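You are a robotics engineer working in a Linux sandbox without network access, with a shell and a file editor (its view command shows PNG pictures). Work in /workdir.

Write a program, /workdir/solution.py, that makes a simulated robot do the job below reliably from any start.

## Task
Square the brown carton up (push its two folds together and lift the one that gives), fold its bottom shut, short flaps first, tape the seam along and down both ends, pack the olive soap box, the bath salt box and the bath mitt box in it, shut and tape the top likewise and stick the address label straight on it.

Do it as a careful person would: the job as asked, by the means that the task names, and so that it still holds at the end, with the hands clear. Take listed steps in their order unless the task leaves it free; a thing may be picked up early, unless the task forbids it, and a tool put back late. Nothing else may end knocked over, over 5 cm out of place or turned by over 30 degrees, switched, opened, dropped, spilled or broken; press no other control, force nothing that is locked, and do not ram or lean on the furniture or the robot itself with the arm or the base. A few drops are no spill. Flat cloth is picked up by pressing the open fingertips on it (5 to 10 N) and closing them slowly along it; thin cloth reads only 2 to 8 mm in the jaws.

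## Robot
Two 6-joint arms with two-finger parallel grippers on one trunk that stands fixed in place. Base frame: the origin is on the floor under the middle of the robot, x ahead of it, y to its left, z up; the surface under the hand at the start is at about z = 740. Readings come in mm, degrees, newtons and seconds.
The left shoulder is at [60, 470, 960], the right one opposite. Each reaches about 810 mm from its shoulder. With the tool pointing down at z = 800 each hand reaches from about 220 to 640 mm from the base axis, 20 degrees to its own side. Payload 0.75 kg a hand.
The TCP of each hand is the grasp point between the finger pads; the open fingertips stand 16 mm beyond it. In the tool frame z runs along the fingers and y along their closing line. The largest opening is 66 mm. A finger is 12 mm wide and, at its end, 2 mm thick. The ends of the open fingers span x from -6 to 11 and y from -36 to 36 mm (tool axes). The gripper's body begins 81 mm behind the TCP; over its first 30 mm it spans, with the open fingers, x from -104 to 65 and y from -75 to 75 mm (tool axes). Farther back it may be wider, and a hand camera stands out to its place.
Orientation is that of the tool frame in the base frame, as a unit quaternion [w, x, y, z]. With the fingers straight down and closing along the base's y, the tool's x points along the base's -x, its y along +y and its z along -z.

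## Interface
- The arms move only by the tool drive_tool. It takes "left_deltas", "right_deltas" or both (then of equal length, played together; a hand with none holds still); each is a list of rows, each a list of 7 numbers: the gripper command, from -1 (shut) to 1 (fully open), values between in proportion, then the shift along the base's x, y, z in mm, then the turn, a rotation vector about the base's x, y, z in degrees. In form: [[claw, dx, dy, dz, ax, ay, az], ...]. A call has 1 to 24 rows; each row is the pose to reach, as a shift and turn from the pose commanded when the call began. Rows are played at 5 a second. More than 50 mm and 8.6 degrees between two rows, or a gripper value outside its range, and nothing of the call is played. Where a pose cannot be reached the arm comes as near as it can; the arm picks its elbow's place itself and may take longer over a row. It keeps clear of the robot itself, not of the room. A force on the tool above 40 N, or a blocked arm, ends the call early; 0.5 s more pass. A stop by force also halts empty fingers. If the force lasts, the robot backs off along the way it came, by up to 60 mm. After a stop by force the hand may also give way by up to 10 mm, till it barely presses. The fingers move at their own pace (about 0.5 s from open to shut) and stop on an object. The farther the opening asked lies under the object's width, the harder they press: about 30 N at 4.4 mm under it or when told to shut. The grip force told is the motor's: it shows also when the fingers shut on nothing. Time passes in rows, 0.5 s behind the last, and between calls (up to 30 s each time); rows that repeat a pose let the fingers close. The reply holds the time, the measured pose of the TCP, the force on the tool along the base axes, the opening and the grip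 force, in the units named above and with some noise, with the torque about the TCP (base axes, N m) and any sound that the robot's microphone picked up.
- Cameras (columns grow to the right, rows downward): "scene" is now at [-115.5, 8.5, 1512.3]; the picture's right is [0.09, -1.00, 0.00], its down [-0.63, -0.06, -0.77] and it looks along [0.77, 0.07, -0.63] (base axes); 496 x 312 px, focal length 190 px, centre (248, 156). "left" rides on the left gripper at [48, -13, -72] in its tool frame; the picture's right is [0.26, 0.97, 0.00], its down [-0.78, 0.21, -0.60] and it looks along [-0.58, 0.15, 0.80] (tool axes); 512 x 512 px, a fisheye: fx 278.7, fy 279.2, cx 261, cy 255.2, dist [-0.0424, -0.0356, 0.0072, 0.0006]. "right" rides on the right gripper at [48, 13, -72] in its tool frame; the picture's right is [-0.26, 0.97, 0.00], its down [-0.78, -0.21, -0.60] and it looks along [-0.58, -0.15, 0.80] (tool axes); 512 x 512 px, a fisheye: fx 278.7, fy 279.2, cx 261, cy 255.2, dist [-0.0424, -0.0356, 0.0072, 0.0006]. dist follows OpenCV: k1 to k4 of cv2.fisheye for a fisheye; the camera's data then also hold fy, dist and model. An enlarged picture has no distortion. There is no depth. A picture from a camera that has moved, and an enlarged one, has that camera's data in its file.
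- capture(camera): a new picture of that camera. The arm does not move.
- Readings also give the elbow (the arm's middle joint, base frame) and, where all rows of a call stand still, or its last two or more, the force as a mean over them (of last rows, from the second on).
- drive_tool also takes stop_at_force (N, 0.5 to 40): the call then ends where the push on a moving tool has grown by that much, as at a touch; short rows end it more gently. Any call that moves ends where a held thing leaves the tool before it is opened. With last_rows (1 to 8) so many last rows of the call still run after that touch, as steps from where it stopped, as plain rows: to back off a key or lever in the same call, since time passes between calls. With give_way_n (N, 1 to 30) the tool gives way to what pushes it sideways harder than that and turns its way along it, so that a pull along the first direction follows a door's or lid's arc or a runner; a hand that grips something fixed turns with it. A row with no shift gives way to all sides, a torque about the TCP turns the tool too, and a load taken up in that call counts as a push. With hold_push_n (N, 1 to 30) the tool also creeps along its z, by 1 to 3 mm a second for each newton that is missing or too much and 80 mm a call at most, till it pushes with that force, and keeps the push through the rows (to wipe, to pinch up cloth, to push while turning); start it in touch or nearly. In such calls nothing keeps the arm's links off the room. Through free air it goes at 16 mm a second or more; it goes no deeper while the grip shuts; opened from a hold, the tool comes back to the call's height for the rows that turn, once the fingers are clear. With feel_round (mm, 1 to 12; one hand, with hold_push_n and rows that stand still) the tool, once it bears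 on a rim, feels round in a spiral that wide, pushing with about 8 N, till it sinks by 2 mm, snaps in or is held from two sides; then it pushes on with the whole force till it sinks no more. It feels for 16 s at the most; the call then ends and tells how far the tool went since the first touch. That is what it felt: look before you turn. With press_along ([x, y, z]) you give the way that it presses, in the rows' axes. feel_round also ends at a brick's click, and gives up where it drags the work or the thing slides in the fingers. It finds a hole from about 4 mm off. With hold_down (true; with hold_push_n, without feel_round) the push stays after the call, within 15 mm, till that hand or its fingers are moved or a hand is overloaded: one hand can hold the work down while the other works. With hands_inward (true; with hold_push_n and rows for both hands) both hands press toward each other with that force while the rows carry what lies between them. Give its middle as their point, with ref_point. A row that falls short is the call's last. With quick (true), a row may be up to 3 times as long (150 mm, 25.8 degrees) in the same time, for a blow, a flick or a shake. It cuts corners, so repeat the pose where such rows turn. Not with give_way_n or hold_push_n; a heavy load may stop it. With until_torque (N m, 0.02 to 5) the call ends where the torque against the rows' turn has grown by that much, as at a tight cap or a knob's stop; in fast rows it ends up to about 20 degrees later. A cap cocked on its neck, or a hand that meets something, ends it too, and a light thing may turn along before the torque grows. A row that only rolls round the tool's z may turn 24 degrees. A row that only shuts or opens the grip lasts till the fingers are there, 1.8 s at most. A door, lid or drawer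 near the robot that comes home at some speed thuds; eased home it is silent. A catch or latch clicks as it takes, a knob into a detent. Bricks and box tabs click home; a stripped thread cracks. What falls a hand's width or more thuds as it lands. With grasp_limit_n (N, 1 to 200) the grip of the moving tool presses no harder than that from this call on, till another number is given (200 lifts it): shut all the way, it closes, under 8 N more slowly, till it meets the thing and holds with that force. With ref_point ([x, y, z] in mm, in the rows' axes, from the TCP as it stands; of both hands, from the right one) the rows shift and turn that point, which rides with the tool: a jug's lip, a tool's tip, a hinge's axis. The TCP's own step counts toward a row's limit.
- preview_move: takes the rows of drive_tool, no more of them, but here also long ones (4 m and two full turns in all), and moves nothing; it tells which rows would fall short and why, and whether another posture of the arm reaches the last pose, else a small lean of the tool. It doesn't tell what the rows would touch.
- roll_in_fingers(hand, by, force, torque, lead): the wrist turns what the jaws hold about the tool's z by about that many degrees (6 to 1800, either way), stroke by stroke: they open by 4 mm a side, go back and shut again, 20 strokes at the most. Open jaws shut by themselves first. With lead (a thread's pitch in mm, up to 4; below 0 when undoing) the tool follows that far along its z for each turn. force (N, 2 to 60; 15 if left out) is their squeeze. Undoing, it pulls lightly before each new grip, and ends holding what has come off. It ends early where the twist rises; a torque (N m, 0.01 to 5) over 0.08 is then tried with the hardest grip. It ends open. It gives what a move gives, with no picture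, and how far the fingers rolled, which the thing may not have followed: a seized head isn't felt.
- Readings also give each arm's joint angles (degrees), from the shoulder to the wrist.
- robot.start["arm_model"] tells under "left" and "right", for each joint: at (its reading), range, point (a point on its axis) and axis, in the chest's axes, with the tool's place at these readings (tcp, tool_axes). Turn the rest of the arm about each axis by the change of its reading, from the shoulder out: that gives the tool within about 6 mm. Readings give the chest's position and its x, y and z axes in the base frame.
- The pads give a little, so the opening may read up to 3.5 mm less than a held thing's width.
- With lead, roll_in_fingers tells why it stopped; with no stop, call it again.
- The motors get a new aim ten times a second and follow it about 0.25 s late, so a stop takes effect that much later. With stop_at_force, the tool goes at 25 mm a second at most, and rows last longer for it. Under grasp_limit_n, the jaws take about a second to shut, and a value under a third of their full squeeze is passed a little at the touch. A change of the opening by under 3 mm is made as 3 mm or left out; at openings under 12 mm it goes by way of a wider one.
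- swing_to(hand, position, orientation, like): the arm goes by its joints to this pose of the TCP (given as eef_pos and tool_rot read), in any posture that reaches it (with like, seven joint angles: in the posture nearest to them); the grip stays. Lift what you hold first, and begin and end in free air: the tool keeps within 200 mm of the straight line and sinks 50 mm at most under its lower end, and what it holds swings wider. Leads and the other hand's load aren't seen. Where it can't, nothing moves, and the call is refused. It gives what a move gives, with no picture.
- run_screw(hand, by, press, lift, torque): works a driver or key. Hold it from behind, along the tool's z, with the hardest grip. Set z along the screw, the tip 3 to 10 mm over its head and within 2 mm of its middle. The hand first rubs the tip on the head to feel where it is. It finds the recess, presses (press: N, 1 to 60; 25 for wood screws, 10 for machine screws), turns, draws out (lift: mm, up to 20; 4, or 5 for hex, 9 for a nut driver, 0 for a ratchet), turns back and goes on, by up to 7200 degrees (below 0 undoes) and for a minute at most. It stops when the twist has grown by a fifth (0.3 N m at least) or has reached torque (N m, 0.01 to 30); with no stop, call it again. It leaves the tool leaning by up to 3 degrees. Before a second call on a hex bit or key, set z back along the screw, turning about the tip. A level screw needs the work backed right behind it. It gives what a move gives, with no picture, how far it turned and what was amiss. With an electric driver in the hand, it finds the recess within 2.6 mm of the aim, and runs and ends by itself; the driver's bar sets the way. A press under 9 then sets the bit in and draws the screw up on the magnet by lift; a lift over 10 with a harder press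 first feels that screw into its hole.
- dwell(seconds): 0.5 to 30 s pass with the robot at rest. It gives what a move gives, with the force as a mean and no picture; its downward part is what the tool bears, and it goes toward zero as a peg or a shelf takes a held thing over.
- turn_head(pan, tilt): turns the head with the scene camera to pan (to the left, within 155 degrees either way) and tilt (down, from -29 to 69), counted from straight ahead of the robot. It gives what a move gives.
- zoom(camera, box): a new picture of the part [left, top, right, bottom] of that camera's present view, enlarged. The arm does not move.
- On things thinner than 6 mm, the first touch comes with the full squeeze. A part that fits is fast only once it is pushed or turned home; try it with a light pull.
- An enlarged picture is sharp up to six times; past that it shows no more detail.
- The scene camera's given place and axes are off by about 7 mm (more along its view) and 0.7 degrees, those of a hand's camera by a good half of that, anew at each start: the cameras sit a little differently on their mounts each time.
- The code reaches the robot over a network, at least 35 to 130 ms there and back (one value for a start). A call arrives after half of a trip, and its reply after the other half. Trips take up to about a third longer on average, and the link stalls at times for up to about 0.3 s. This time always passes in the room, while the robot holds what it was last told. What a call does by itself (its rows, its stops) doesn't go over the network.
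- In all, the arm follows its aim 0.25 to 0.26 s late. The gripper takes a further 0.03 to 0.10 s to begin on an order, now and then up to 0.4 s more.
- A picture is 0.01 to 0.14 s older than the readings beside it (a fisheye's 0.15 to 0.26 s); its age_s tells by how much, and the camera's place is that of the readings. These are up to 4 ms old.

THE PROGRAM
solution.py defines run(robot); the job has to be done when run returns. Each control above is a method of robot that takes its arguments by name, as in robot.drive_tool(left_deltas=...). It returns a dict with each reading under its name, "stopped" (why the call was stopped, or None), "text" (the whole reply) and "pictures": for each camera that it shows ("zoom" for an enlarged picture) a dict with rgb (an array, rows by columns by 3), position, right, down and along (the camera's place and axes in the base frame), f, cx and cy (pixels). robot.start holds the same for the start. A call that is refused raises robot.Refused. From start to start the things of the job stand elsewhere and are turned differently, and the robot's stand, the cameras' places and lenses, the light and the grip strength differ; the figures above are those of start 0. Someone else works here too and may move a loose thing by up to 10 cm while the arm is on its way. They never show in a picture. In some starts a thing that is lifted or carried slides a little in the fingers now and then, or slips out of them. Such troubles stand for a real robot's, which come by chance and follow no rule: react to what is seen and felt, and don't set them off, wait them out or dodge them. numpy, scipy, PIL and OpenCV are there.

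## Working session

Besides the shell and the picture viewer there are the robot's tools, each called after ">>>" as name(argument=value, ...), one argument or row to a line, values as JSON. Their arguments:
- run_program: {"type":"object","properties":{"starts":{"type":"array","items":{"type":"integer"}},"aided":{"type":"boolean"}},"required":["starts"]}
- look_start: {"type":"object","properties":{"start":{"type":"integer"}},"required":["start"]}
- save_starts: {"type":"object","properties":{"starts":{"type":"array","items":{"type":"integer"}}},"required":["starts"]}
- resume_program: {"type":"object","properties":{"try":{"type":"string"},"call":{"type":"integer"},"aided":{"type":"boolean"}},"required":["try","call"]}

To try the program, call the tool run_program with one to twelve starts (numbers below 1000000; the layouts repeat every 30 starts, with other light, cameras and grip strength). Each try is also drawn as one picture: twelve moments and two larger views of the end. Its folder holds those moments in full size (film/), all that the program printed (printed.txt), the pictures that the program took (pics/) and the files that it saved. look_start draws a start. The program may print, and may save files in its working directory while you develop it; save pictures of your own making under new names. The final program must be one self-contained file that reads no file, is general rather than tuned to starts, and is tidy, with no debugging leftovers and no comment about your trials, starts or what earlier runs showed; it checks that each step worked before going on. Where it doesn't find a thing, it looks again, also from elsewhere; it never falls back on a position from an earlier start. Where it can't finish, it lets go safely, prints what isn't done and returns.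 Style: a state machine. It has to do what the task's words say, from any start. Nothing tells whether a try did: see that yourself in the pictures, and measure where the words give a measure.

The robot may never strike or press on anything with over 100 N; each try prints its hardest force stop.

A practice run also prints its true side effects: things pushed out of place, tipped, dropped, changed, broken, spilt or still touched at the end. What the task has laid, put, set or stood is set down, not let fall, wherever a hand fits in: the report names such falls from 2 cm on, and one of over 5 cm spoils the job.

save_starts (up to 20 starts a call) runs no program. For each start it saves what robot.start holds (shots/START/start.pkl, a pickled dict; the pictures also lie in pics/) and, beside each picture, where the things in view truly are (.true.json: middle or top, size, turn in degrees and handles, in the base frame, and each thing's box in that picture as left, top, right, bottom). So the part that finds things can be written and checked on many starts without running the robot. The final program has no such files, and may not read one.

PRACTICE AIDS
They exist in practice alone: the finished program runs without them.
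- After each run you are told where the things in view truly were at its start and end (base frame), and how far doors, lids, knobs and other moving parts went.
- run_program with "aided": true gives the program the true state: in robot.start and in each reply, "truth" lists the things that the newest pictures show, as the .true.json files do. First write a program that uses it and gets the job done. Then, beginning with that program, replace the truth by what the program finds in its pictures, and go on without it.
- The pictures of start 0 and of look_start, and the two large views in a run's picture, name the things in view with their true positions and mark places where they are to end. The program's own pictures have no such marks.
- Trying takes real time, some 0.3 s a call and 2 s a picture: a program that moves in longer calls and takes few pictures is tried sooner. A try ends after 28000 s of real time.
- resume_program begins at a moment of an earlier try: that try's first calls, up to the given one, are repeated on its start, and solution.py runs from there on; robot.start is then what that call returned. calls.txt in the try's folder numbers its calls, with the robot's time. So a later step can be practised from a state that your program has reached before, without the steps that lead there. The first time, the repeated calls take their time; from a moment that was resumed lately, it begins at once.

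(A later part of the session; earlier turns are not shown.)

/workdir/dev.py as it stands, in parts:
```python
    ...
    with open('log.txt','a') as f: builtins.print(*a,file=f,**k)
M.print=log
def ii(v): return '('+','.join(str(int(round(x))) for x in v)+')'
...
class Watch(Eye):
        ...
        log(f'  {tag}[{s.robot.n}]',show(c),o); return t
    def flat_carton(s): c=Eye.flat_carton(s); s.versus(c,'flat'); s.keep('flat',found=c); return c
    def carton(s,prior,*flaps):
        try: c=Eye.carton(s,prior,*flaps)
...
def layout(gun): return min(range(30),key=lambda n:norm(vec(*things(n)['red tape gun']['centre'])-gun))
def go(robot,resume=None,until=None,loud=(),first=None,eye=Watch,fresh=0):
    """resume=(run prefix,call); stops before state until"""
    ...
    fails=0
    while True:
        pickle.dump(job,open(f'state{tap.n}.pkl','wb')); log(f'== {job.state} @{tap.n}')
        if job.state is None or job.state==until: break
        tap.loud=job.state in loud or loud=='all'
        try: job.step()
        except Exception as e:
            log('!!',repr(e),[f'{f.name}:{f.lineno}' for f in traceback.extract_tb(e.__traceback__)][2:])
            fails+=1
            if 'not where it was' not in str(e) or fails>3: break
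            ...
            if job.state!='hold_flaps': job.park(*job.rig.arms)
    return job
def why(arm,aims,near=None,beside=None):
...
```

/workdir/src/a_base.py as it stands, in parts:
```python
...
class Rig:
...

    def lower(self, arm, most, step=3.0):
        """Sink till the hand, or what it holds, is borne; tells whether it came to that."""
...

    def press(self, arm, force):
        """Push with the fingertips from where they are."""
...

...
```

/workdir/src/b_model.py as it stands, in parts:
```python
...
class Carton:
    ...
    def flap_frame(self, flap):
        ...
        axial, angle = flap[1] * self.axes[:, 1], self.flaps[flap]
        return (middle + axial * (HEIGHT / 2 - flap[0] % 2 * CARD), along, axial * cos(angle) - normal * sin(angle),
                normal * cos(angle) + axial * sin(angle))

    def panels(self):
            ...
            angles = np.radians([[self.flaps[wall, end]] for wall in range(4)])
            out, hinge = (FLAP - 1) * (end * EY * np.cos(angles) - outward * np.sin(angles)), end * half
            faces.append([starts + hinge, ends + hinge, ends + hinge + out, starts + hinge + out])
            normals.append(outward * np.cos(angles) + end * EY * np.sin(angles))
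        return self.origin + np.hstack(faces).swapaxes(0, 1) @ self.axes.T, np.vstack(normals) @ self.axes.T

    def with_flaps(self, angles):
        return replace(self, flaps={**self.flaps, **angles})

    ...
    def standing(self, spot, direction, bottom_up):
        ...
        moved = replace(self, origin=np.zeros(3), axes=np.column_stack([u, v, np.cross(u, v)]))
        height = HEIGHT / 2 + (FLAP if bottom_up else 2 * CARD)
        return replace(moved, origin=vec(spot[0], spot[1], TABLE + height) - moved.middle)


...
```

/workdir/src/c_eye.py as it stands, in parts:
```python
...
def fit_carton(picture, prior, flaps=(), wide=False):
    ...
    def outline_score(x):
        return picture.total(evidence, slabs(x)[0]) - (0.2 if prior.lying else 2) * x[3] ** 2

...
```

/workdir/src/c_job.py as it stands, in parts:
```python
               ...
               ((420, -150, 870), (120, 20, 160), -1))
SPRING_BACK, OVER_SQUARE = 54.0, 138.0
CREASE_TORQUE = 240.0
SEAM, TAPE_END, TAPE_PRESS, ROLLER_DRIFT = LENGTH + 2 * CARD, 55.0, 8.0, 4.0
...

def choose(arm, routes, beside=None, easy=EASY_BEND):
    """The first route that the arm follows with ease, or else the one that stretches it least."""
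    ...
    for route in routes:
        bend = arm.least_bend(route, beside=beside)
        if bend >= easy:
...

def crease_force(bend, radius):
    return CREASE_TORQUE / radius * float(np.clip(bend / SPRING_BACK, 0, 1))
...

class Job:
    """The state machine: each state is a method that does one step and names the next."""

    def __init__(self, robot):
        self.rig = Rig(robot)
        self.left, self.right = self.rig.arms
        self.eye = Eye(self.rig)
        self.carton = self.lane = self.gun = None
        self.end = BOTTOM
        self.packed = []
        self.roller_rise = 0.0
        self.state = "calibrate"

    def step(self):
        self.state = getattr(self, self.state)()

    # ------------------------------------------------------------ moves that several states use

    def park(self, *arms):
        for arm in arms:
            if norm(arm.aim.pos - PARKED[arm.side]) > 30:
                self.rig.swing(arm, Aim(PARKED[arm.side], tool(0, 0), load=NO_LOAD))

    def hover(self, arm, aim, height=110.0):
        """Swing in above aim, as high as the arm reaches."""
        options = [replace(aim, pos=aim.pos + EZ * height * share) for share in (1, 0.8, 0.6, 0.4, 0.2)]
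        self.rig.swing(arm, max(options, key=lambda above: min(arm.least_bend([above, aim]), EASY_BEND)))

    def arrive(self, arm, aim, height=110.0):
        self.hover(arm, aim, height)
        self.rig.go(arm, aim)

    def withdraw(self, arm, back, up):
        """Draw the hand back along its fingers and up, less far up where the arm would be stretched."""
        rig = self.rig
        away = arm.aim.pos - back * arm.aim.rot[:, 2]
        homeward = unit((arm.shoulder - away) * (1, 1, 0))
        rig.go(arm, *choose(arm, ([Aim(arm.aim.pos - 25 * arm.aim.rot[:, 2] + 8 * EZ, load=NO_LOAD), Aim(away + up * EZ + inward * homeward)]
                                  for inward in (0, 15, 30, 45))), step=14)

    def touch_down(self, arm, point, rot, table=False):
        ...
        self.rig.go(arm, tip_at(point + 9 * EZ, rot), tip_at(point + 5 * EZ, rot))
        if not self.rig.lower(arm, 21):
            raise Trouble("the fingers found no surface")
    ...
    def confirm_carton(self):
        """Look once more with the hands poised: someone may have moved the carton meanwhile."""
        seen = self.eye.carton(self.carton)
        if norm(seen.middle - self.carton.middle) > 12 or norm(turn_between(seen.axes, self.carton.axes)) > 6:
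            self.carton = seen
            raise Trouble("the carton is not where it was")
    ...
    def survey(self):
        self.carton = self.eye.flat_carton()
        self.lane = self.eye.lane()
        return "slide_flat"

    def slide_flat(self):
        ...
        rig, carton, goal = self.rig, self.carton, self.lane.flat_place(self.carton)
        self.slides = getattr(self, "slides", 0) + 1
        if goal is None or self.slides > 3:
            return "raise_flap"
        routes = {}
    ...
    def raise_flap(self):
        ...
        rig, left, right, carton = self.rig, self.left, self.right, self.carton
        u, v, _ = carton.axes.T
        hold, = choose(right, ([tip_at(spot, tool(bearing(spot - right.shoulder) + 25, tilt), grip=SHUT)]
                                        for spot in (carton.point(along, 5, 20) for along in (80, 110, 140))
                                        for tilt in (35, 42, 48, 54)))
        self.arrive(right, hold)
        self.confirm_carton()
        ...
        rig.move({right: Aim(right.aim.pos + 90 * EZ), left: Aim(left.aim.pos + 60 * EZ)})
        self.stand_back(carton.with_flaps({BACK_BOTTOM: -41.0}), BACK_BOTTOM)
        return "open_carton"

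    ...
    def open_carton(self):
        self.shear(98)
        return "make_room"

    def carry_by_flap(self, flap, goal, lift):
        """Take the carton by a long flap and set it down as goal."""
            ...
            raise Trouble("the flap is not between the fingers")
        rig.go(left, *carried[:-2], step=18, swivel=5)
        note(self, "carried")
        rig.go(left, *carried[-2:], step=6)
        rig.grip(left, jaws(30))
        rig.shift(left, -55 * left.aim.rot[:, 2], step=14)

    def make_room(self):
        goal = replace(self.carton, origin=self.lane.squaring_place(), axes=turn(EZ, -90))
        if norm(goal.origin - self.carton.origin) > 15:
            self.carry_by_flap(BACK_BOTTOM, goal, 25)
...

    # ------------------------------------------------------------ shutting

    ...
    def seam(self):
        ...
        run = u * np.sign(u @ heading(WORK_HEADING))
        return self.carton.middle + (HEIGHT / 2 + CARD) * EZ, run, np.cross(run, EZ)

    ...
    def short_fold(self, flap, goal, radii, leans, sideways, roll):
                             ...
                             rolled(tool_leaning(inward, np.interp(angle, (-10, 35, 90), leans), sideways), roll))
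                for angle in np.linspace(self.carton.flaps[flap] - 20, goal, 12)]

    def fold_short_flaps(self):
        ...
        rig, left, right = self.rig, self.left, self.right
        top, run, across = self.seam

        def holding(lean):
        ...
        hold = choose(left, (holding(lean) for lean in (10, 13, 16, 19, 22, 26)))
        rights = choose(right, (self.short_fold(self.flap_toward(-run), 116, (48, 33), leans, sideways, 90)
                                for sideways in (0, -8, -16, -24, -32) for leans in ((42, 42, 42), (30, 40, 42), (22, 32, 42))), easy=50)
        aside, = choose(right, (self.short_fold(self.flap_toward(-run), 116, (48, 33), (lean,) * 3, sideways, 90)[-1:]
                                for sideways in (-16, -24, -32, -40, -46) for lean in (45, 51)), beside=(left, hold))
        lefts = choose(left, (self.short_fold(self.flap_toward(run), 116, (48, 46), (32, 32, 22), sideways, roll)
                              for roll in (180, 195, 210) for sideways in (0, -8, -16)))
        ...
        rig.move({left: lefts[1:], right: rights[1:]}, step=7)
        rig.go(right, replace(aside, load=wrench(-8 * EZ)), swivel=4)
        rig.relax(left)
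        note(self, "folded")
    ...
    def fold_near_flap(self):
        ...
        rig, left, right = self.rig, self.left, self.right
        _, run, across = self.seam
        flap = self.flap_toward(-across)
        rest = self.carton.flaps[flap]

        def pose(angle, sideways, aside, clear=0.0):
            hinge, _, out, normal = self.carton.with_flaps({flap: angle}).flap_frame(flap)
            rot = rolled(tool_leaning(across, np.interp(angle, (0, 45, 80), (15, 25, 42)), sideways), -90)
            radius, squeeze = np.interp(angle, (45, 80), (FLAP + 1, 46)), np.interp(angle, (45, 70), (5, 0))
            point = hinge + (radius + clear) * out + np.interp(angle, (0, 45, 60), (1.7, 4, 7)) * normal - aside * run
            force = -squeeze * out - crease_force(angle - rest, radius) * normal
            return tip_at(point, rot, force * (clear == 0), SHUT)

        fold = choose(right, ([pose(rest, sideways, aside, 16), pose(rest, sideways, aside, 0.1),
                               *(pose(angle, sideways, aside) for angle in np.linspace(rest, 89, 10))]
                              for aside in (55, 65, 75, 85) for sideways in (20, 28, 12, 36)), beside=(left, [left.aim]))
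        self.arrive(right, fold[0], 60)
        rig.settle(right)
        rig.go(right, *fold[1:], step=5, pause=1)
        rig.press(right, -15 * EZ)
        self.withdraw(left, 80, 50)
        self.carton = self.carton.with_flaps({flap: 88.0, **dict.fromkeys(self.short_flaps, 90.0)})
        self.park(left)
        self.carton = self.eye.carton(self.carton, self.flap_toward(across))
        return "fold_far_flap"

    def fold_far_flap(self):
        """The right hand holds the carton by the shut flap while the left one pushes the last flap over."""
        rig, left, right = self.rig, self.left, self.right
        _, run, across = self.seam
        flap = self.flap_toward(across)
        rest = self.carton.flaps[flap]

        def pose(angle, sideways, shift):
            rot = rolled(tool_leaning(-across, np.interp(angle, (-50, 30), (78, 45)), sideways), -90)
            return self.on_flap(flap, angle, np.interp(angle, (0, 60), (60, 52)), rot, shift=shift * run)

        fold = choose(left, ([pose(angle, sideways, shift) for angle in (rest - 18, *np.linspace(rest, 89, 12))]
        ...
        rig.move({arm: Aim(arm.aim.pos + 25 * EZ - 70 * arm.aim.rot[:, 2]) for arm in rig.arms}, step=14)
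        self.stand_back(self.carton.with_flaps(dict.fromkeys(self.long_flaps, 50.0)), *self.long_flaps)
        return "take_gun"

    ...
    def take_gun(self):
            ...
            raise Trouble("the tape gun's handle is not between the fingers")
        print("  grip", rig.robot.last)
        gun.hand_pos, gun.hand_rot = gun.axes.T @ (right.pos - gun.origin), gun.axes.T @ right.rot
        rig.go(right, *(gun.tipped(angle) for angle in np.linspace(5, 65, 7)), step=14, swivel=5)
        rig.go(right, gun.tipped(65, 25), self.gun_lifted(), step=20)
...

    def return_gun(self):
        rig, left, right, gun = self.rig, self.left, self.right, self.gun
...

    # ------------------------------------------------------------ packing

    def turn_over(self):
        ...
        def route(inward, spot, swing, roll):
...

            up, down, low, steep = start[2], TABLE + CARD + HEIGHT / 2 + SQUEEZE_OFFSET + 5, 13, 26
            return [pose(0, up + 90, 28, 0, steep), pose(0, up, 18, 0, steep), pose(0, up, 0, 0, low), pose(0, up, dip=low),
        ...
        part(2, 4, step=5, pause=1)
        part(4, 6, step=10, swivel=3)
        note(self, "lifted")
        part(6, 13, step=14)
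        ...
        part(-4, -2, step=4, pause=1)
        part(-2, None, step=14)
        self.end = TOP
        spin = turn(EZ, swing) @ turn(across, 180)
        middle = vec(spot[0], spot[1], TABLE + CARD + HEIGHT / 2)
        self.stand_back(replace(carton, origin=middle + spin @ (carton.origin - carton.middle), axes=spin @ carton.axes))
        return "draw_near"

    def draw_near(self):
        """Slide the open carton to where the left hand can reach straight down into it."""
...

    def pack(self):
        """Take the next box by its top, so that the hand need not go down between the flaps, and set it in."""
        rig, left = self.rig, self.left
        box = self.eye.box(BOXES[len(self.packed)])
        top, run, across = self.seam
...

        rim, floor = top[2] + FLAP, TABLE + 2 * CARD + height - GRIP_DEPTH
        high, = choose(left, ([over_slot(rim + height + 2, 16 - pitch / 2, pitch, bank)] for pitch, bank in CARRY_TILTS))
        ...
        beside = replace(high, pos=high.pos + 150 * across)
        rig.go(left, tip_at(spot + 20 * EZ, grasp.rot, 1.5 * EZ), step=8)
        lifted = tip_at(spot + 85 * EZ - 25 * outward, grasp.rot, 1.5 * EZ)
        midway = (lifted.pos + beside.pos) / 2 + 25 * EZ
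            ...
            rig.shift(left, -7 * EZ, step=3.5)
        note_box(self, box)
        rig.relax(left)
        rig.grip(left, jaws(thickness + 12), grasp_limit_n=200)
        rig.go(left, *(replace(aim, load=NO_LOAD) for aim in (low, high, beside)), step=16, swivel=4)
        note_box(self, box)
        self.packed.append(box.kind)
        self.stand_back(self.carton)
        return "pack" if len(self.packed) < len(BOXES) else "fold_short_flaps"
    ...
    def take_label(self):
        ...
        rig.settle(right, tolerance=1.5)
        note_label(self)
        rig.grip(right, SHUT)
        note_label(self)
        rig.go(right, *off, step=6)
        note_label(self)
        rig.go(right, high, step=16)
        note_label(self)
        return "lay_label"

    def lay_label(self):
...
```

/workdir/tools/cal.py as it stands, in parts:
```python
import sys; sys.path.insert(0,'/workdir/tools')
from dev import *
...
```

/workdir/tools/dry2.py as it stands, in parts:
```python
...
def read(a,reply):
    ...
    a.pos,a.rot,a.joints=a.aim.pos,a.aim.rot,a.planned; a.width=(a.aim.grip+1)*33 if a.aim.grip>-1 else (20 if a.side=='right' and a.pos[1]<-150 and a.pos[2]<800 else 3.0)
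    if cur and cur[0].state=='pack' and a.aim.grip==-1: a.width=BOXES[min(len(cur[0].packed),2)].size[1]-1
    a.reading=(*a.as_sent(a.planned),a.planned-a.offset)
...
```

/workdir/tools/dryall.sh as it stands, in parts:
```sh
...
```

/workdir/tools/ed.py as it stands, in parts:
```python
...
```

```bash
cd /workdir; cat > /tmp/e.py <<'E'
import sys; sys.path.insert(0,'/workdir/tools')
from ed import sub
sub('src/c_eye.py',("(0.2 if prior.lying else 2) * x[3] ** 2","(0.2 if prior.lying else 2) * x[3] ** 2 - 1e4 * max(abs(x[2]) - 75, 0)"))
sub('src/c_job.py',
(("class Job:","    # ------------------------------------------------------------ moves that"),'''class Job:
    """The state machine: each state is a method that does one step, checks it and names the next."""

    def __init__(self, robot):
        self.rig = Rig(robot)
        self.left, self.right = self.rig.arms
        self.eye = Eye(self.rig)
        self.carton = self.lane = self.gun = self.held = None
        self.end = BOTTOM
        self.to_do = list(TASKS)
        self.roller_rise = 0.0
        self.tries = Counter()
        self.state = self.review = "calibrate"

    def step(self):
        state = self.state
        self.tries[state, len(self.to_do)] += 1
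        try:
            if self.attempt > MOST_TRIES.get(state, 4):
                self.state = "give_up"
            else:
                self.state = getattr(self, state)()
        except (Trouble, self.rig.robot.Refused) as trouble:
            print(f"{state.replace('_', ' ')}: {trouble}")
            self.state = None if state == "give_up" else "recover"

    @property
    def attempt(self):
        return self.tries[self.state, len(self.to_do)]

    @property
    def boxes_left(self):
        return [kind for kind in BOXES if f"pack the {kind.name}" in self.to_do]

    def tick(self, task):
        if task in self.to_do:
            self.to_do.remove(task)

    # ------------------------------------------------------------ when something goes wrong

    def let_go(self):
        """Put down what is held, and take both hands out of the way."""
        rig, (held, arms) = self.rig, self.held or (None, ())
        self.held = None
        if held == "gun" and self.right.width > 10:
            rig.go(self.right, Aim(self.right.pos + 15 * EZ, load=NO_LOAD), Aim(self.right.pos + 90 * EZ), step=12)
            rig.go(self.right, self.gun_ready(), step=20)
            self.lay_gun_down()
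        elif held == "load":
            rig.lower(arms, min(arm.tip[2] for arm in arms) - TABLE - 25, step=6)
            rig.move({arm: Aim(grip=jaws(arm.width + 20), load=NO_LOAD) for arm in arms}, pause=4, grasp_limit_n=200)
        rig.relax(*rig.arms)
        for arm in rig.arms:
            if not is_parked(arm):
                for up in (970 - arm.tip[2], 60, 0):
                    with suppress(Trouble):
                        self.withdraw(arm, 60, max(up, 0))
                        break
        self.park(*rig.arms)

    def recover(self):
        self.let_go()
        return self.review

    def give_up(self):
        print("Not done: " + ", ".join(self.to_do))
        self.let_go()

    def review_squaring(self):
        """Go on from how the carton lies or stands."""
        spot = self.carton.middle
        lying = [replace(self.carton, shear=shear, origin=TABLE * EZ + CARD * EZ, axes=turn(EZ, -90)).moved(spot, 0) for shear in (2, 38, 90)]
        standing = replace(self.carton, shear=90).standing(spot, WORK_HEADING, bottom_up=True)
        self.carton = carton = self.eye.likeliest([*lying, standing])
        if carton.shear < 10:
            return "slide_flat"
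        self.carton = self.eye.carton(carton, BACK_BOTTOM)
        return "review_flaps" if not carton.lying else "stand_up" if carton.shear > LEAST_SQUARE else "make_room"

    def review_flaps(self):
        """Go on from how far the flaps are folded."""
        self.review = "review_flaps" if self.end == TOP or not self.carton.lying else "review_squaring"
        near, far = (self.flap_toward(side * self.seam[2]) for side in (-1, 1))
        raised = -40.0 * (far == BACK_BOTTOM)
        guesses = [self.carton.with_flaps({**dict.fromkeys(self.short_flaps, short), near: near_angle, far: far_angle})
                   for short, near_angle, far_angle in ((0, 0, raised), (65, 0, raised), (87, 50, raised), (87, 50, 50), (90, 90, 90))]
        if self.end == BOTTOM and self.attempt > 1:
            self.review = "review_squaring"
        self.carton = self.eye.likeliest(guesses, near, far)
        if self.carton.flaps[far] > LEAST_FOLD:
            return "take_gun"
        return "fold_near_flap" if self.carton.flaps[near] > LEAST_FOLD else "place_carton"

    def review_turn(self):
        """Go on from which end of the carton is up."""
        spot, direction = self.carton.middle, bearing(self.seam[1])
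        self.carton = self.eye.likeliest([self.carton.standing(spot, direction, bottom_up) for bottom_up in (True, False)])
        self.end = TOP if self.carton.axes[2, 1] > 0 else BOTTOM
        return "place_carton" if self.end == TOP else "turn_over"

'''),
("""            if norm(arm.aim.pos - PARKED[arm.side]) > 30:""","""            if not is_parked(arm):"""),
("""def crease_force(""","""def is_parked(arm):
    return norm(arm.aim.pos - PARKED[arm.side]) < 30


def crease_force("""),
("def choose(arm, routes, beside=None, easy=EASY_BEND):","def choose(arm, routes, beside=None, easy=EASY_BEND, flex_sign=1):"),
("arm.least_bend(route, beside=beside)","arm.least_bend(route, flex_sign, beside)"),
("for inward in (0, 15, 30, 45))), step=14)","for inward in (0, 15, 30, 45)), flex_sign=1 if arm.planned[4] > 0 else -1), step=14)"),
("if not self.rig.lower(arm, 21):","if not self.rig.lower([arm], 21):"),
(("""        seen = self.eye.carton(self.carton)
        if norm(seen""","            self.carton = seen"),"""        seen = self.eye.carton(self.carton)
        if not seen.is_near(self.carton, 12, 6):
"""),
("SPRING_BACK, OVER_SQUARE = 54.0, 138.0\n",'''TASKS = ("square the carton up", "fold the bottom shut", "tape the bottom", *(f"pack the {kind.name}" for kind in BOXES),
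         "fold the top shut", "tape the top", "stick the label on")
END_NAMES = {BOTTOM: "bottom", TOP: "top"}
MOST_TRIES = {"slide_flat": 9, "place_carton": 6, "recover": 8, "review_squaring": 8, "review_flaps": 6, "give_up": 1}
SPRING_BACK, OVER_SQUARE, LEAST_SQUARE, LEAST_FOLD = 54.0, 138.0, 80.0, 35.0
'''),
("""        self.carton = self.eye.flat_carton()
        self.lane = self.eye.lane()
""","""        self.review = "survey"
        self.carton = self.eye.flat_carton()
        self.lane = self.eye.lane()
        self.review = "review_squaring"
"""),
("""        self.slides = getattr(self, "slides", 0) + 1
        if goal is None or self.slides > 3:""","""        if goal is None or self.attempt % 4 == 0:"""),
("""        u, v, _ = carton.axes.T
        hold, =""","""        u, v, _ = carton.axes.T
        if self.eye.is_raised(carton, BACK_BOTTOM):
            self.carton = carton.with_flaps({BACK_BOTTOM: -41.0})
            return "open_carton"
        hold, ="""),
("""        self.stand_back(carton.with_flaps({BACK_BOTTOM: -41.0}), BACK_BOTTOM)
        return "open_carton\"""","""        self.stand_back(carton.with_flaps({BACK_BOTTOM: -41.0}))
        return "raise_flap\""""),
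("""        self.shear(98)
""","""        self.shear(98)
        if self.carton.shear < 20:
            raise Trouble("the carton has stayed flat")
"""),
("""        rig.go(left, *carried[:-2], step=18, swivel=5)
        note(self, "carried")
        rig.go(left, *carried[-2:], step=6)
        rig.grip(left, jaws(30))
""","""        self.held = "load", [left]
        rig.go(left, *carried[:-2], step=18, swivel=5)
        note(self, "carried")
        rig.go(left, *carried[-2:], step=6)
        rig.grip(left, jaws(30))
        self.held = None
"""),
(("        if norm(goal.origin - self.carton.origin) > 15:","    # ------------------------------------------------------------ shutting"),'''        if self.carton.is_near(goal, 15 * self.attempt, 5 * self.attempt):
            return "square"
        self.carry_by_flap(BACK_BOTTOM, goal, 25)
        self.rig.shift(self.left, 40 * EZ)
        self.stand_back(goal)
        return "make_room"

    def square(self):
        self.shear(OVER_SQUARE, hold=28)
        return "stand_up" if self.carton.shear > LEAST_SQUARE else "make_room"

    def stand_up(self):
        self.tick("square the carton up")
        goal = self.carton.standing(*self.lane.taping_place(), bottom_up=True)
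        self.carry_by_flap(BACK_BOTTOM, goal, 45)
        self.stand_back(goal, BACK_BOTTOM)
        return "place_carton"

    def place_carton(self):
        """Slide the standing carton by its far flap to where the next step is within reach."""
        packing = self.end == TOP and self.boxes_left
        self.review = "review_turn" if packing else "review_flaps"
        spot, direction = self.lane.packing_place() if self.end == TOP else self.lane.taping_place()
        _, run, across = self.seam
        goal = self.carton.moved(spot, wrap(direction - bearing(run), 180))
        if self.carton.is_near(goal, 10 + 4 * self.attempt, 4 + 2 * self.attempt):
            return "pack" if packing else "fold_short_flaps"
        self.carry_by_flap(self.flap_toward(across), goal, 2)
        self.stand_back(goal)
        return "place_carton"

'''),
(("    def draw_near(self):","    def pack(self):"),""),
('        return "draw_near"','        return "place_carton"'),
("(48, 33), leans, sideways, 90)","(54, 33), leans, sideways, 90)"),
("116, (48, 33), (lean,)","116, (54, 33), (lean,)"),
("116, (48, 46), (32, 32, 22)","116, (54, 46), (32, 32, 22)"),
("np.linspace(self.carton.flaps[flap] - 20, goal, 12)","np.linspace(self.carton.flaps[flap] - 16, goal, 12)"),
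("""        rig.go(right, replace(aside, load=wrench(-8 * EZ)), swivel=4)
""","""        self.carton = self.eye.carton(self.carton.with_flaps(dict.fromkeys(self.short_flaps, 110.0)))
        rig.go(right, replace(aside, load=wrench(-8 * EZ)), swivel=4)
"""),
(("        rest = self.carton.flaps[flap]\n\n        def pose(angle, sideways, aside, clear","    def fold_far_flap"),'''        rest = self.carton.flaps[flap]
        outward = (4, 8, 0, 6)[self.attempt - 1]

        def pose(angle, sideways, aside, clear=0.0):
            hinge, _, out, normal = self.carton.with_flaps({flap: angle}).flap_frame(flap)
            rot = rolled(tool_leaning(across, np.interp(angle, (0, 45, 80), (15, 25, 42)), sideways), -90)
            radius, squeeze = np.interp(angle, (45, 80), (FLAP + 1, 46)), np.interp(angle, (45, 70), (5, 0))
            point = hinge + (radius + clear) * out + np.interp(angle, (0, 45, 60), (outward, 4, 7)) * normal - aside * run
            force = -squeeze * out - crease_force(angle - rest, radius) * normal
            return tip_at(point, rot, force * (clear == 0), SHUT)

        fold = choose(right, ([pose(rest, sideways, aside, 16), pose(rest, sideways, aside, 0.1),
                               *(pose(angle, sideways, aside) for angle in np.linspace(rest, 89, 10))]
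                              for aside in (55, 65, 75, 85) for sideways in (20, 28, 12, 36)), beside=(left, [left.aim]))
        self.arrive(right, fold[0], 60)
        rig.settle(right)
        rig.go(right, *fold[1:3], step=5, pause=1)
        print("  edge", right.lag)
        if right.lag[2] < 5.5:
            rig.go(right, *fold[3:], step=5, pause=1)
            rig.press(right, -15 * EZ)
        print("  near", right.tip[2] - top[2])
        if abs(right.tip[2] - top[2] - 3) > 10:
            rig.go(right, replace(fold[0], pos=np.append(right.pos[:2], fold[0].pos[2] + 10)), Aim(fold[0].pos + 40 * EZ), step=12)
            self.carton = self.eye.carton(self.carton)
            return "fold_near_flap"
        self.carton = self.carton.with_flaps({flap: 88.0, **dict.fromkeys(self.short_flaps, 90.0)})
        if not is_parked(left):
            self.withdraw(left, 80, 50)
            self.park(left)
        self.carton = self.eye.carton(self.carton, self.flap_toward(across))
        return "fold_far_flap"

'''),
("""        _, run, across = self.seam
        flap = self.flap_toward(-across)""","""        top, run, across = self.seam
        flap = self.flap_toward(-across)"""),
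("""*self.long_flaps)
        return "take_gun\"""","""*self.long_flaps)
        if min(self.carton.flaps[flap] for flap in self.long_flaps) < LEAST_FOLD:
            raise Trouble("a long flap is not folded")
        self.tick(f"fold the {END_NAMES[self.end]} shut")
        return "take_gun\""""),
("""        print("  grip", rig.robot.last)
""","""        print("  grip", rig.robot.last)
        self.held = "gun", [right]
"""),
(("    def return_gun(self):","    # ------------------------------------------------------------ packing"),'''    def lay_gun_down(self):
        rig, right, gun = self.rig, self.right, self.gun
        rig.go(right, self.gun_lifted(), step=20)
        rig.go(right, gun.tipped(65, 25), gun.tipped(65), step=10)
        rig.go(right, *(gun.tipped(angle) for angle in np.linspace(60, 0, 7)), step=12, swivel=5)
        rig.relax(right)
        rig.grip(right, jaws(50))
        self.held = None
        rig.shift(right, -60 * right.aim.rot[:, 2], step=14)
        rig.shift(right, 60 * EZ)

    def return_gun(self):
        self.rig.relax(self.left)
        self.rig.shift(self.left, 40 * EZ - 50 * self.left.aim.rot[:, 2], step=14)
        self.lay_gun_down()
        self.stand_back(self.carton, *self.long_flaps)
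        if min(self.carton.flaps[flap] for flap in self.long_flaps) < 75:
            raise Trouble("the tape does not hold the flaps")
        self.tick(f"tape the {END_NAMES[self.end]}")
        self.review = "review_turn" if self.end == BOTTOM else "take_label"
        return "turn_over" if self.end == BOTTOM else "take_label"

'''),
("""        part(4, 6, step=10, swivel=3)
""","""        self.held = "load", rig.arms
        part(4, 6, step=10, swivel=3)
"""),
("""        part(-2, None, step=14)
""","""        self.held = None
        part(-2, None, step=14)
"""),
("box = self.eye.box(BOXES[len(self.packed)])","box = self.eye.box(self.boxes_left[0])"),
("""        rig.go(left, tip_at(spot + 20 * EZ, grasp.rot, 1.5 * EZ), step=8)
""","""        self.held = "load", [left]
        rig.go(left, tip_at(spot + 20 * EZ, grasp.rot, 1.5 * EZ), step=8)
"""),
("""        note_box(self, box)
        rig.relax(left)
        rig.grip(left, jaws(thickness + 12), grasp_limit_n=200)
""","""        note_box(self, box)
        print("  set down", left.tip[2] - floor, left.width)
        rig.relax(left)
        rig.grip(left, jaws(thickness + 12), grasp_limit_n=200)
        self.held = None
"""),
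("        self.packed.append(box.kind)\n","""        self.tick(f"pack the {box.kind.name}")
"""),
("""return "pack" if len(self.packed) < len(BOXES) else "fold_short_flaps\"""",'return "place_carton"'),
("""        note_label(self)
        return None""","""        note_label(self)
        self.tick("stick the label on")


def run(robot):
    job = Job(robot)
    while job.state:
        job.step()
"""))
sub('src/a_base.py',
(("    def lower(self, arm, most","    def press(self"),'''    def lower(self, arms, most, step=3.0):
        """Sink till the hands, or what they hold, are borne; tells whether it came to that."""
        for _ in range(math.ceil(most / step)):
            before = [arm.pos[2] for arm in arms]
            self.move({arm: Aim(arm.aim.pos - step * EZ) for arm in arms}, pause=1)
            if any(z - arm.pos[2] < 0.35 * step and arm.lag[2] < -3.5 for z, arm in zip(before, arms)):
                return True
        return False

'''))
sub('dev.py',(("    fails=0\n","    return job"),'''    while True:
        pickle.dump(job,open(f'state{tap.n}.pkl','wb')); log(f'== {job.state} @{tap.n}')
        if job.state is None or job.state==until or (job.state=='recover' and sum(n for k,n in job.tries.items() if k[0]=='recover')>=most): break
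        tap.loud=job.state in loud or loud=='all'
        try: job.step()
        except Exception as e:
            log('!!',repr(e),[f'{f.name}:{f.lineno}' for f in traceback.extract_tb(e.__traceback__)][2:]); break
'''),("eye=Watch,fresh=0)","eye=Watch,most=3)"),
("""    def flat_carton(s): c=Eye.flat_carton(s); s.versus(c,'flat'); s.keep('flat',found=c); return c
""","""    def likeliest(s,guesses,*flaps):
        try: c=Eye.likeliest(s,guesses,*flaps)
        except Trouble: s.keep('carton',prior=guesses[0],flaps=flaps,found=None); raise
        s.versus(c,'wide'); s.keep('wide',found=c,guesses=guesses); return c
"""),
("M.print=log","M.print=lambda *a:log(*(('!!',) if len(a)==1 and not a[0].startswith(' ') else ()),*a)"))
sub('tools/dry2.py',("cur[0].state=='pack' and a.aim.grip==-1: a.width=BOXES[min(len(cur[0].packed),2)].size[1]-1","cur[0].state=='pack' and a.aim.grip==-1: a.width=(cur[0].boxes_left or BOXES)[0].size[1]-1"),
("if k not in j.packed:","if k in j.boxes_left:"),
("[BOXES[min(len(j.packed),2)].name[-8:-4]]","[(j.boxes_left or BOXES)[0].name[-8:-4]]"),
("    def face(s,p): pass","    def face(s,p): pass\n    def is_raised(s,c,f): return c.flaps[f]<-20"),
("until=os.environ.get('U'))","until=os.environ.get('U'),most=0)"))
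E
python3 /tmp/e.py; OFF=1 python3 tools/dry2.py 0 3 24; cat > /tmp/s.py <<'E'
import sys; sys.path.insert(0,'/workdir/tools')
from rec import *
import time
for n in (3,5,8,11,16,22,24):
    D=pickle.load(open(f'/workdir/runs/071_start{n}/data.pkl','rb')); d=[x for x in D if x['tag']=='wide'][0]
    cam=Camera.of(d['pic']); rgb=d['pic']['rgb']; t=time.time()
    tones=Picture(cam,rgb,vec(120,128,120)); sm=tones.values(rgb,grid(np.arange(330,600,10),np.arange(-600,600,10))).reshape(-1,3)+1.0
    col=np.median(sm[np.abs(np.log(sm[:,::2]/sm[:,1:2])+0.06).max(axis=1)<0.15],axis=0); p=Picture(cam,rgb,col)
    F=[fit_carton(p,Carton(vec(440,y,TABLE+CARD),turn(EZ,-95)),wide=True) for y in (20,160)]
    T=things(n); yaw=T['brown carton inside']['yaw']; c=vec(*T['brown carton back wall']['centre'])-140*heading(yaw)
    print(n,ii(c),yaw,[(ii(f.origin),round(bearing(f.axes[:,0])),round(e)) for f,e in F],round(time.time()-t,1),round(248/cam.scale(WORK_MIDDLE)))
E
python3 /tmp/s.py
```

```text
0 == None @367  raise_flap r>table6;
3 == None @367
24 == None @358  fold_short_flaps r47;  fold_near_flap Srh>C(22@17)0;  take_gun r54;  tape_last_end r53;  cut_tape r54;  smooth_label r48 Srh>C(21@21)0;
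3 (482,24,751) -89.0 [('(475,33,744)', -90, 816), ('(475,34,744)', -90, 819)] 0.4 761
5 (411,78,751) -97.0 [('(409,71,744)', -97, 968), ('(409,73,744)', -97, 958)] 0.4 760
8 (515,-15,751) -108.0 [('(526,-11,744)', -109, 997), ('(526,-11,744)', -109, 997)] 0.4 760
11 (461,47,751) -91.0 [('(441,46,744)', -93, 865), ('(441,38,744)', -93, 883)] 0.4 763
16 (401,15,751) -64.0 [('(398,16,744)', -65, 900), ('(401,15,744)', -64, 1078)] 0.3 761
22 (403,147,751) -94.0 [('(395,140,744)', -95, 948), ('(395,140,744)', -95, 941)] 0.3 760
24 (504,166,751) -135.0 [('(450,113,744)', -170, -296), ('(477,152,744)', -135, 713)] 0.4 761
```

```bash
cd /workdir; grep -E "vz=90|roller|box\[|label\[" runs/072_start3/log.txt | cut -c1-170 | tail -44; cat > /tmp/s.py <<'E'
import sys; sys.path.insert(0,'/workdir/tools')
from rec import *
for r in recs('072_start3'):
    if r['call'] in (255,311,338,364,400,418,457):
        print(r['call'],[(t['name'][12:],ii(t['centre']),t.get('now')) for t in r['truth'] if t['name'].startswith('brown')][:7])
E
python3 /tmp/s.py
```

```text
  salt box[55] (429,292) 46 err(3,-1) -2
  mitt box[57] (511,266) 47 err(4,-1) -1
  roller[213] u,w,z (-57,2,31) lean 5 rips 0 true-believed in gun axes(-5,0,-5) tilt 94 w21.7
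  roller[227] u,w,z (89,1,12) lean -16 rips 3 true-believed in gun axes(-1,-1,-5) tilt 94 w21.8
  roller[235] u,w,z (210,-6,4) lean -10 rips 6 true-believed in gun axes(-2,-2,-3) tilt 92 w21.8
  roller[240] u,w,z (197,8,-36) lean 71 rips 7 true-believed in gun axes(-1,-13,4) tilt 96 w24.6
  look[272] mid(394,-5,792) u162 uz=-0 vz=90 th=89 B(93,90,93,90) T(0,0,0,0)  err(1,-1,2) yaw0 tilt90
  carried[278] mid(358,23,791) u153 uz=-0 vz=90 th=88 B(93,90,90,90) T(2,0,0,0)
  look[283] mid(357,22,792) u152 uz=-0 vz=90 th=90 B(93,90,93,90) T(0,0,0,0)  err(-3,1,2) yaw0 tilt90
  soap box[285] (399,376) 46 err(4,1) -2
  box[304] slot,w (-2,-9) [744.0, 800.0] yaw 1 tilt 0
  box[309] slot,w (-2,-8) [744.0, 800.0] yaw 1 tilt 0
  look[311] mid(357,22,792) u152 uz=-0 vz=90 th=89 B(93,90,93,90) T(0,0,0,0)  err(-2,0,2) yaw0 tilt90
  salt box[313] (429,292) 46 err(3,-2) -2
  box[331] slot,w (55,-15) [751.0, 825.0] yaw 1 tilt 11
  box[336] slot,w (64,-16) [747.0, 813.0] yaw 1 tilt 0
  look[338] mid(361,20,792) u152 uz=-0 vz=90 th=90 B(93,90,93,90) T(0,0,0,0)  err(1,-1,2) yaw0 tilt90
  mitt box[340] (510,266) 48 err(3,-2) -0
  box[357] slot,w (-49,-6) [757.0, 826.0] yaw 1 tilt 10
  box[362] slot,w (-53,-7) [747.0, 809.0] yaw 0 tilt 0
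  look[364] mid(361,21,792) u152 uz=-0 vz=90 th=90 B(93,90,93,90) T(0,0,0,0)  err(0,0,2) yaw-0 tilt90
  folded[370] mid(358,22,790) u152 uz=-0 vz=90 th=88 B(90,90,90,90) T(1,105,0,108)
  over[373] mid(358,22,790) u152 uz=-0 vz=90 th=88 B(90,90,90,90) T(1,99,-2,108)
  held[376] mid(358,22,790) u152 uz=-0 vz=90 th=88 B(90,90,90,90) T(1,97,-2,95)
  look[387] mid(355,21,792) u152 uz=-0 vz=90 th=92 B(93,90,93,90) T(90,90,-3,90)  ERR(-3,-1,1) yaw1 th3 
  shut[394] mid(358,22,790) u152 uz=-0 vz=90 th=88 B(90,90,90,90) T(90,90,90,90)
  look[400] mid(356,21,792) u152 uz=-0 vz=90 th=90 B(93,90,93,90) T(54,90,54,90)  err(-5,0,2) yaw0 tilt90
  roller[414] u,w,z (-53,-1,32) lean 4 rips 7 true-believed in gun axes(-5,0,-5) tilt 93 w21.7
  look[418] mid(356,20,792) u152 uz=-0 vz=90 th=90 B(93,90,93,90) T(90,90,90,90)  ERR(-2,-1,2) yaw0 th1 
  roller[429] u,w,z (84,-1,9) lean -14 rips 13 true-believed in gun axes(-1,-2,-5) tilt 95 w21.7
  roller[437] u,w,z (206,-7,2) lean -9 rips 17 true-believed in gun axes(-2,-2,-3) tilt 93 w21.8
  roller[442] u,w,z (193,9,-34) lean 69 rips 20 true-believed in gun axes(-2,-14,6) tilt 95 w25.2
  look[457] mid(356,20,792) u152 uz=-0 vz=90 th=90 B(93,90,93,90) T(93,90,93,90)  err(-3,-1,2) yaw-0 tilt90
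  ss label[459] (474,-554) -70 err(-1,-2) -2
  label[463] (475,-552,815) yaw -69.0 tilt 0 [814.0, 816.0] tip (444,-564,815) w 21.7 place (360,-22,843) -118
  label[465] (477,-551,823) yaw -69.0 tilt 0 [815.0, 831.0] tip (448,-564,822) w 0.1 place (360,-22,843) -118
  label[467] (399,-579,839) yaw -70.0 tilt 40 [810.0, 867.0] tip (376,-589,858) w 0.1 place (360,-22,843) -118
  label[469] (409,-576,905) yaw -70.0 tilt 39 [877.0, 933.0] tip (385,-586,924) w 0.1 place (360,-22,843) -118
  label[475] (350,-15,911) yaw -118.0 tilt 48 [878.0, 944.0] tip (331,-9,933) w 0.1 place (360,-22,843) -118
  label[477] (359,-21,870) yaw -118.0 tilt 42 [840.0, 900.0] tip (338,-13,890) w 0.1 place (360,-22,843) -118
  label[479] (359,-21,850) yaw -118.0 tilt 2 [840.0, 861.0] tip (332,-10,850) w 0.1 place (360,-22,843) -118
  label[483] (359,-21,850) yaw -118.0 tilt 0 [839.0, 860.0] tip (332,-9,850) w 0.1 place (360,-22,843) -118
  label[486] (356,-19,841) yaw -118.0 tilt 0 [839.0, 842.0] tip (310,3,853) w 10.2 place (360,-22,843) -118
  label[496] (356,-19,840) yaw -118.0 tilt 0 [839.0, 841.0] tip (250,-649,1084) w 30.2 place (360,-22,843) -118Traceback (most recent call last):
  File "/tmp/s.py", line 5, in <module>
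    print(r['call'],[(t['name'][12:],ii(t['centre']),t.get('now')) for t in r['truth'] if t['name'].startswith('brown')][:7])
                                        ~^^^^^^^^^^
KeyError: 'centre'
```

```bash
cd /workdir; cat > /tmp/e.py <<'E'
import sys; sys.path.insert(0,'/workdir/tools')
from ed import sub
sub('src/b_model.py',
("""        return (middle + axial * (HEIGHT / 2 - flap[0] % 2 * CARD), along, axial * cos(angle) - normal * sin(angle),
                normal * cos(angle) + axial * sin(angle))""",
"""        facing = normal * cos(angle) + axial * sin(angle)
        hinge = middle + axial * (HEIGHT / 2 - flap[0] % 2 * CARD) + CARD / 2 * (normal - facing)
        return hinge, along, axial * cos(angle) - normal * sin(angle), facing"""),
("""            out, hinge = (FLAP - 1) * (end * EY * np.cos(angles) - outward * np.sin(angles)), end * half
            faces.append([starts + hinge, ends + hinge, ends + hinge + out, starts + hinge + out])
            normals.append(outward * np.cos(angles) + end * EY * np.sin(angles))
""","""            normals.append(outward * np.cos(angles) + end * EY * np.sin(angles))
            out = FLAP * (end * EY * np.cos(angles) - outward * np.sin(angles))
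            hinge = end * half + CARD / 2 * (outward - normals[-1])
            faces.append([starts + hinge, ends + hinge, ends + hinge + out, starts + hinge + out])
"""),
("(FLAP if bottom_up else 2 * CARD)","(FLAP + 1 if bottom_up else CARD / 2)"))
sub('src/c_job.py',
("return self.carton.middle + (HEIGHT / 2 + CARD) * EZ, run","return self.carton.middle + (HEIGHT + CARD) / 2 * EZ, run"),
("TABLE + CARD + HEIGHT / 2 + SQUEEZE_OFFSET + 5","TABLE + HEIGHT / 2 + SQUEEZE_OFFSET + 8"),
("""        spin = turn(EZ, swing) @ turn(across, 180)
        middle = vec(spot[0], spot[1], TABLE + CARD + HEIGHT / 2)
        self.stand_back(replace(carton, origin=middle + spin @ (carton.origin - carton.middle), axes=spin @ carton.axes))
""","""        self.stand_back(carton.standing(spot, bearing(run) + swing, bottom_up=False))
"""),
("rim, floor = top[2] + FLAP, TABLE + 2 * CARD + height","rim, floor = top[2] + FLAP + 3, TABLE + 2 * CARD + height"),
("""        rig, (held, arms) = self.rig, self.held or (None, ())
        self.held = None
""","""        rig, (held, arms) = self.rig, self.held or (None, ())
"""),
("""grasp_limit_n=200)
        rig.relax(*rig.arms)
""","""grasp_limit_n=200)
        self.held = None
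        rig.relax(*rig.arms)
"""),
(("    def review_squaring(self):","        if self.carton.flaps[far] > LEAST_FOLD"),'''    def lying_guesses(self):
        lying = replace(self.carton, origin=(TABLE + CARD) * EZ, axes=turn(EZ, -90))
        return [replace(lying, shear=shear).moved(self.carton.middle, 0) for shear in (2, 38, 90)]

    def review_squaring(self):
        """Go on from how the carton lies or stands."""
        standing = replace(self.carton, shear=90).standing(self.carton.middle, WORK_HEADING, bottom_up=True)
        self.carton = self.eye.likeliest([*self.lying_guesses(), standing])
        if self.carton.shear < 10:
            return "slide_flat"
        self.carton = self.eye.carton(self.carton, BACK_BOTTOM)
        return "place_carton" if not self.carton.lying else "stand_up" if self.carton.shear > LEAST_SQUARE else "make_room"

    def review_flaps(self):
        """Go on from how far the flaps are folded."""
        near, far = (self.flap_toward(side * self.seam[2]) for side in (-1, 1))
        raised = -40.0 * (far == BACK_BOTTOM)
        guesses = [self.carton.with_flaps({**dict.fromkeys(self.short_flaps, short), near: near_angle, far: far_angle})
                   for short, near_angle, far_angle in ((0, 0, raised), (65, 0, raised), (87, 50, raised), (87, 50, 50), (90, 90, 90))]
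        self.carton = self.eye.likeliest(guesses + self.lying_guesses() * (self.end == BOTTOM), near, far)
        if self.carton.lying:
            self.review = "review_squaring"
            return self.review
'''))
E
python3 /tmp/e.py; cat > solution.py <<'E'
import sys; sys.path.insert(0,'/workdir')
from dev import *
def run(robot): go(robot)
E
cat > tools/brief.sh <<'E'
#!/bin/bash
# brief.sh RUN [tail] : compact logs of a multi-start run
cd /workdir; for d in runs/$1_start*; do echo; echo "--- $d"; cat $d/log.txt | grep -vE "${X:-^  (look|wide|soap box|salt box|mitt box|tape gun|lane|calib|shadow|pushed|carried|over|held|label|ss label|short|turn to)}" | cut -c1-${W:-150} | awk '/^==/{last=$2 $3; n++; printf "%s ", last; next} {print}' | sed -E 's/^([a-z_]+@[0-9]+ )+([a-z_]+@[0-9]+ )/\2/' | tail -${2:-40}; done; echo
E
chmod +x tools/brief.sh; OFF=1 python3 tools/dry2.py 1 9 12 24
```

```text
1 == None @367
9 == None @367  square l42;
12 == None @367  turn_over l>mitt4;
24 == None @358  fold_short_flaps r46;  fold_near_flap Srh>C(22@12)0;  take_gun r54;  tape_last_end r53;  cut_tape r54;  fold_short_flaps r>gun4;  smooth_label Srh>C(23@21)0;
```

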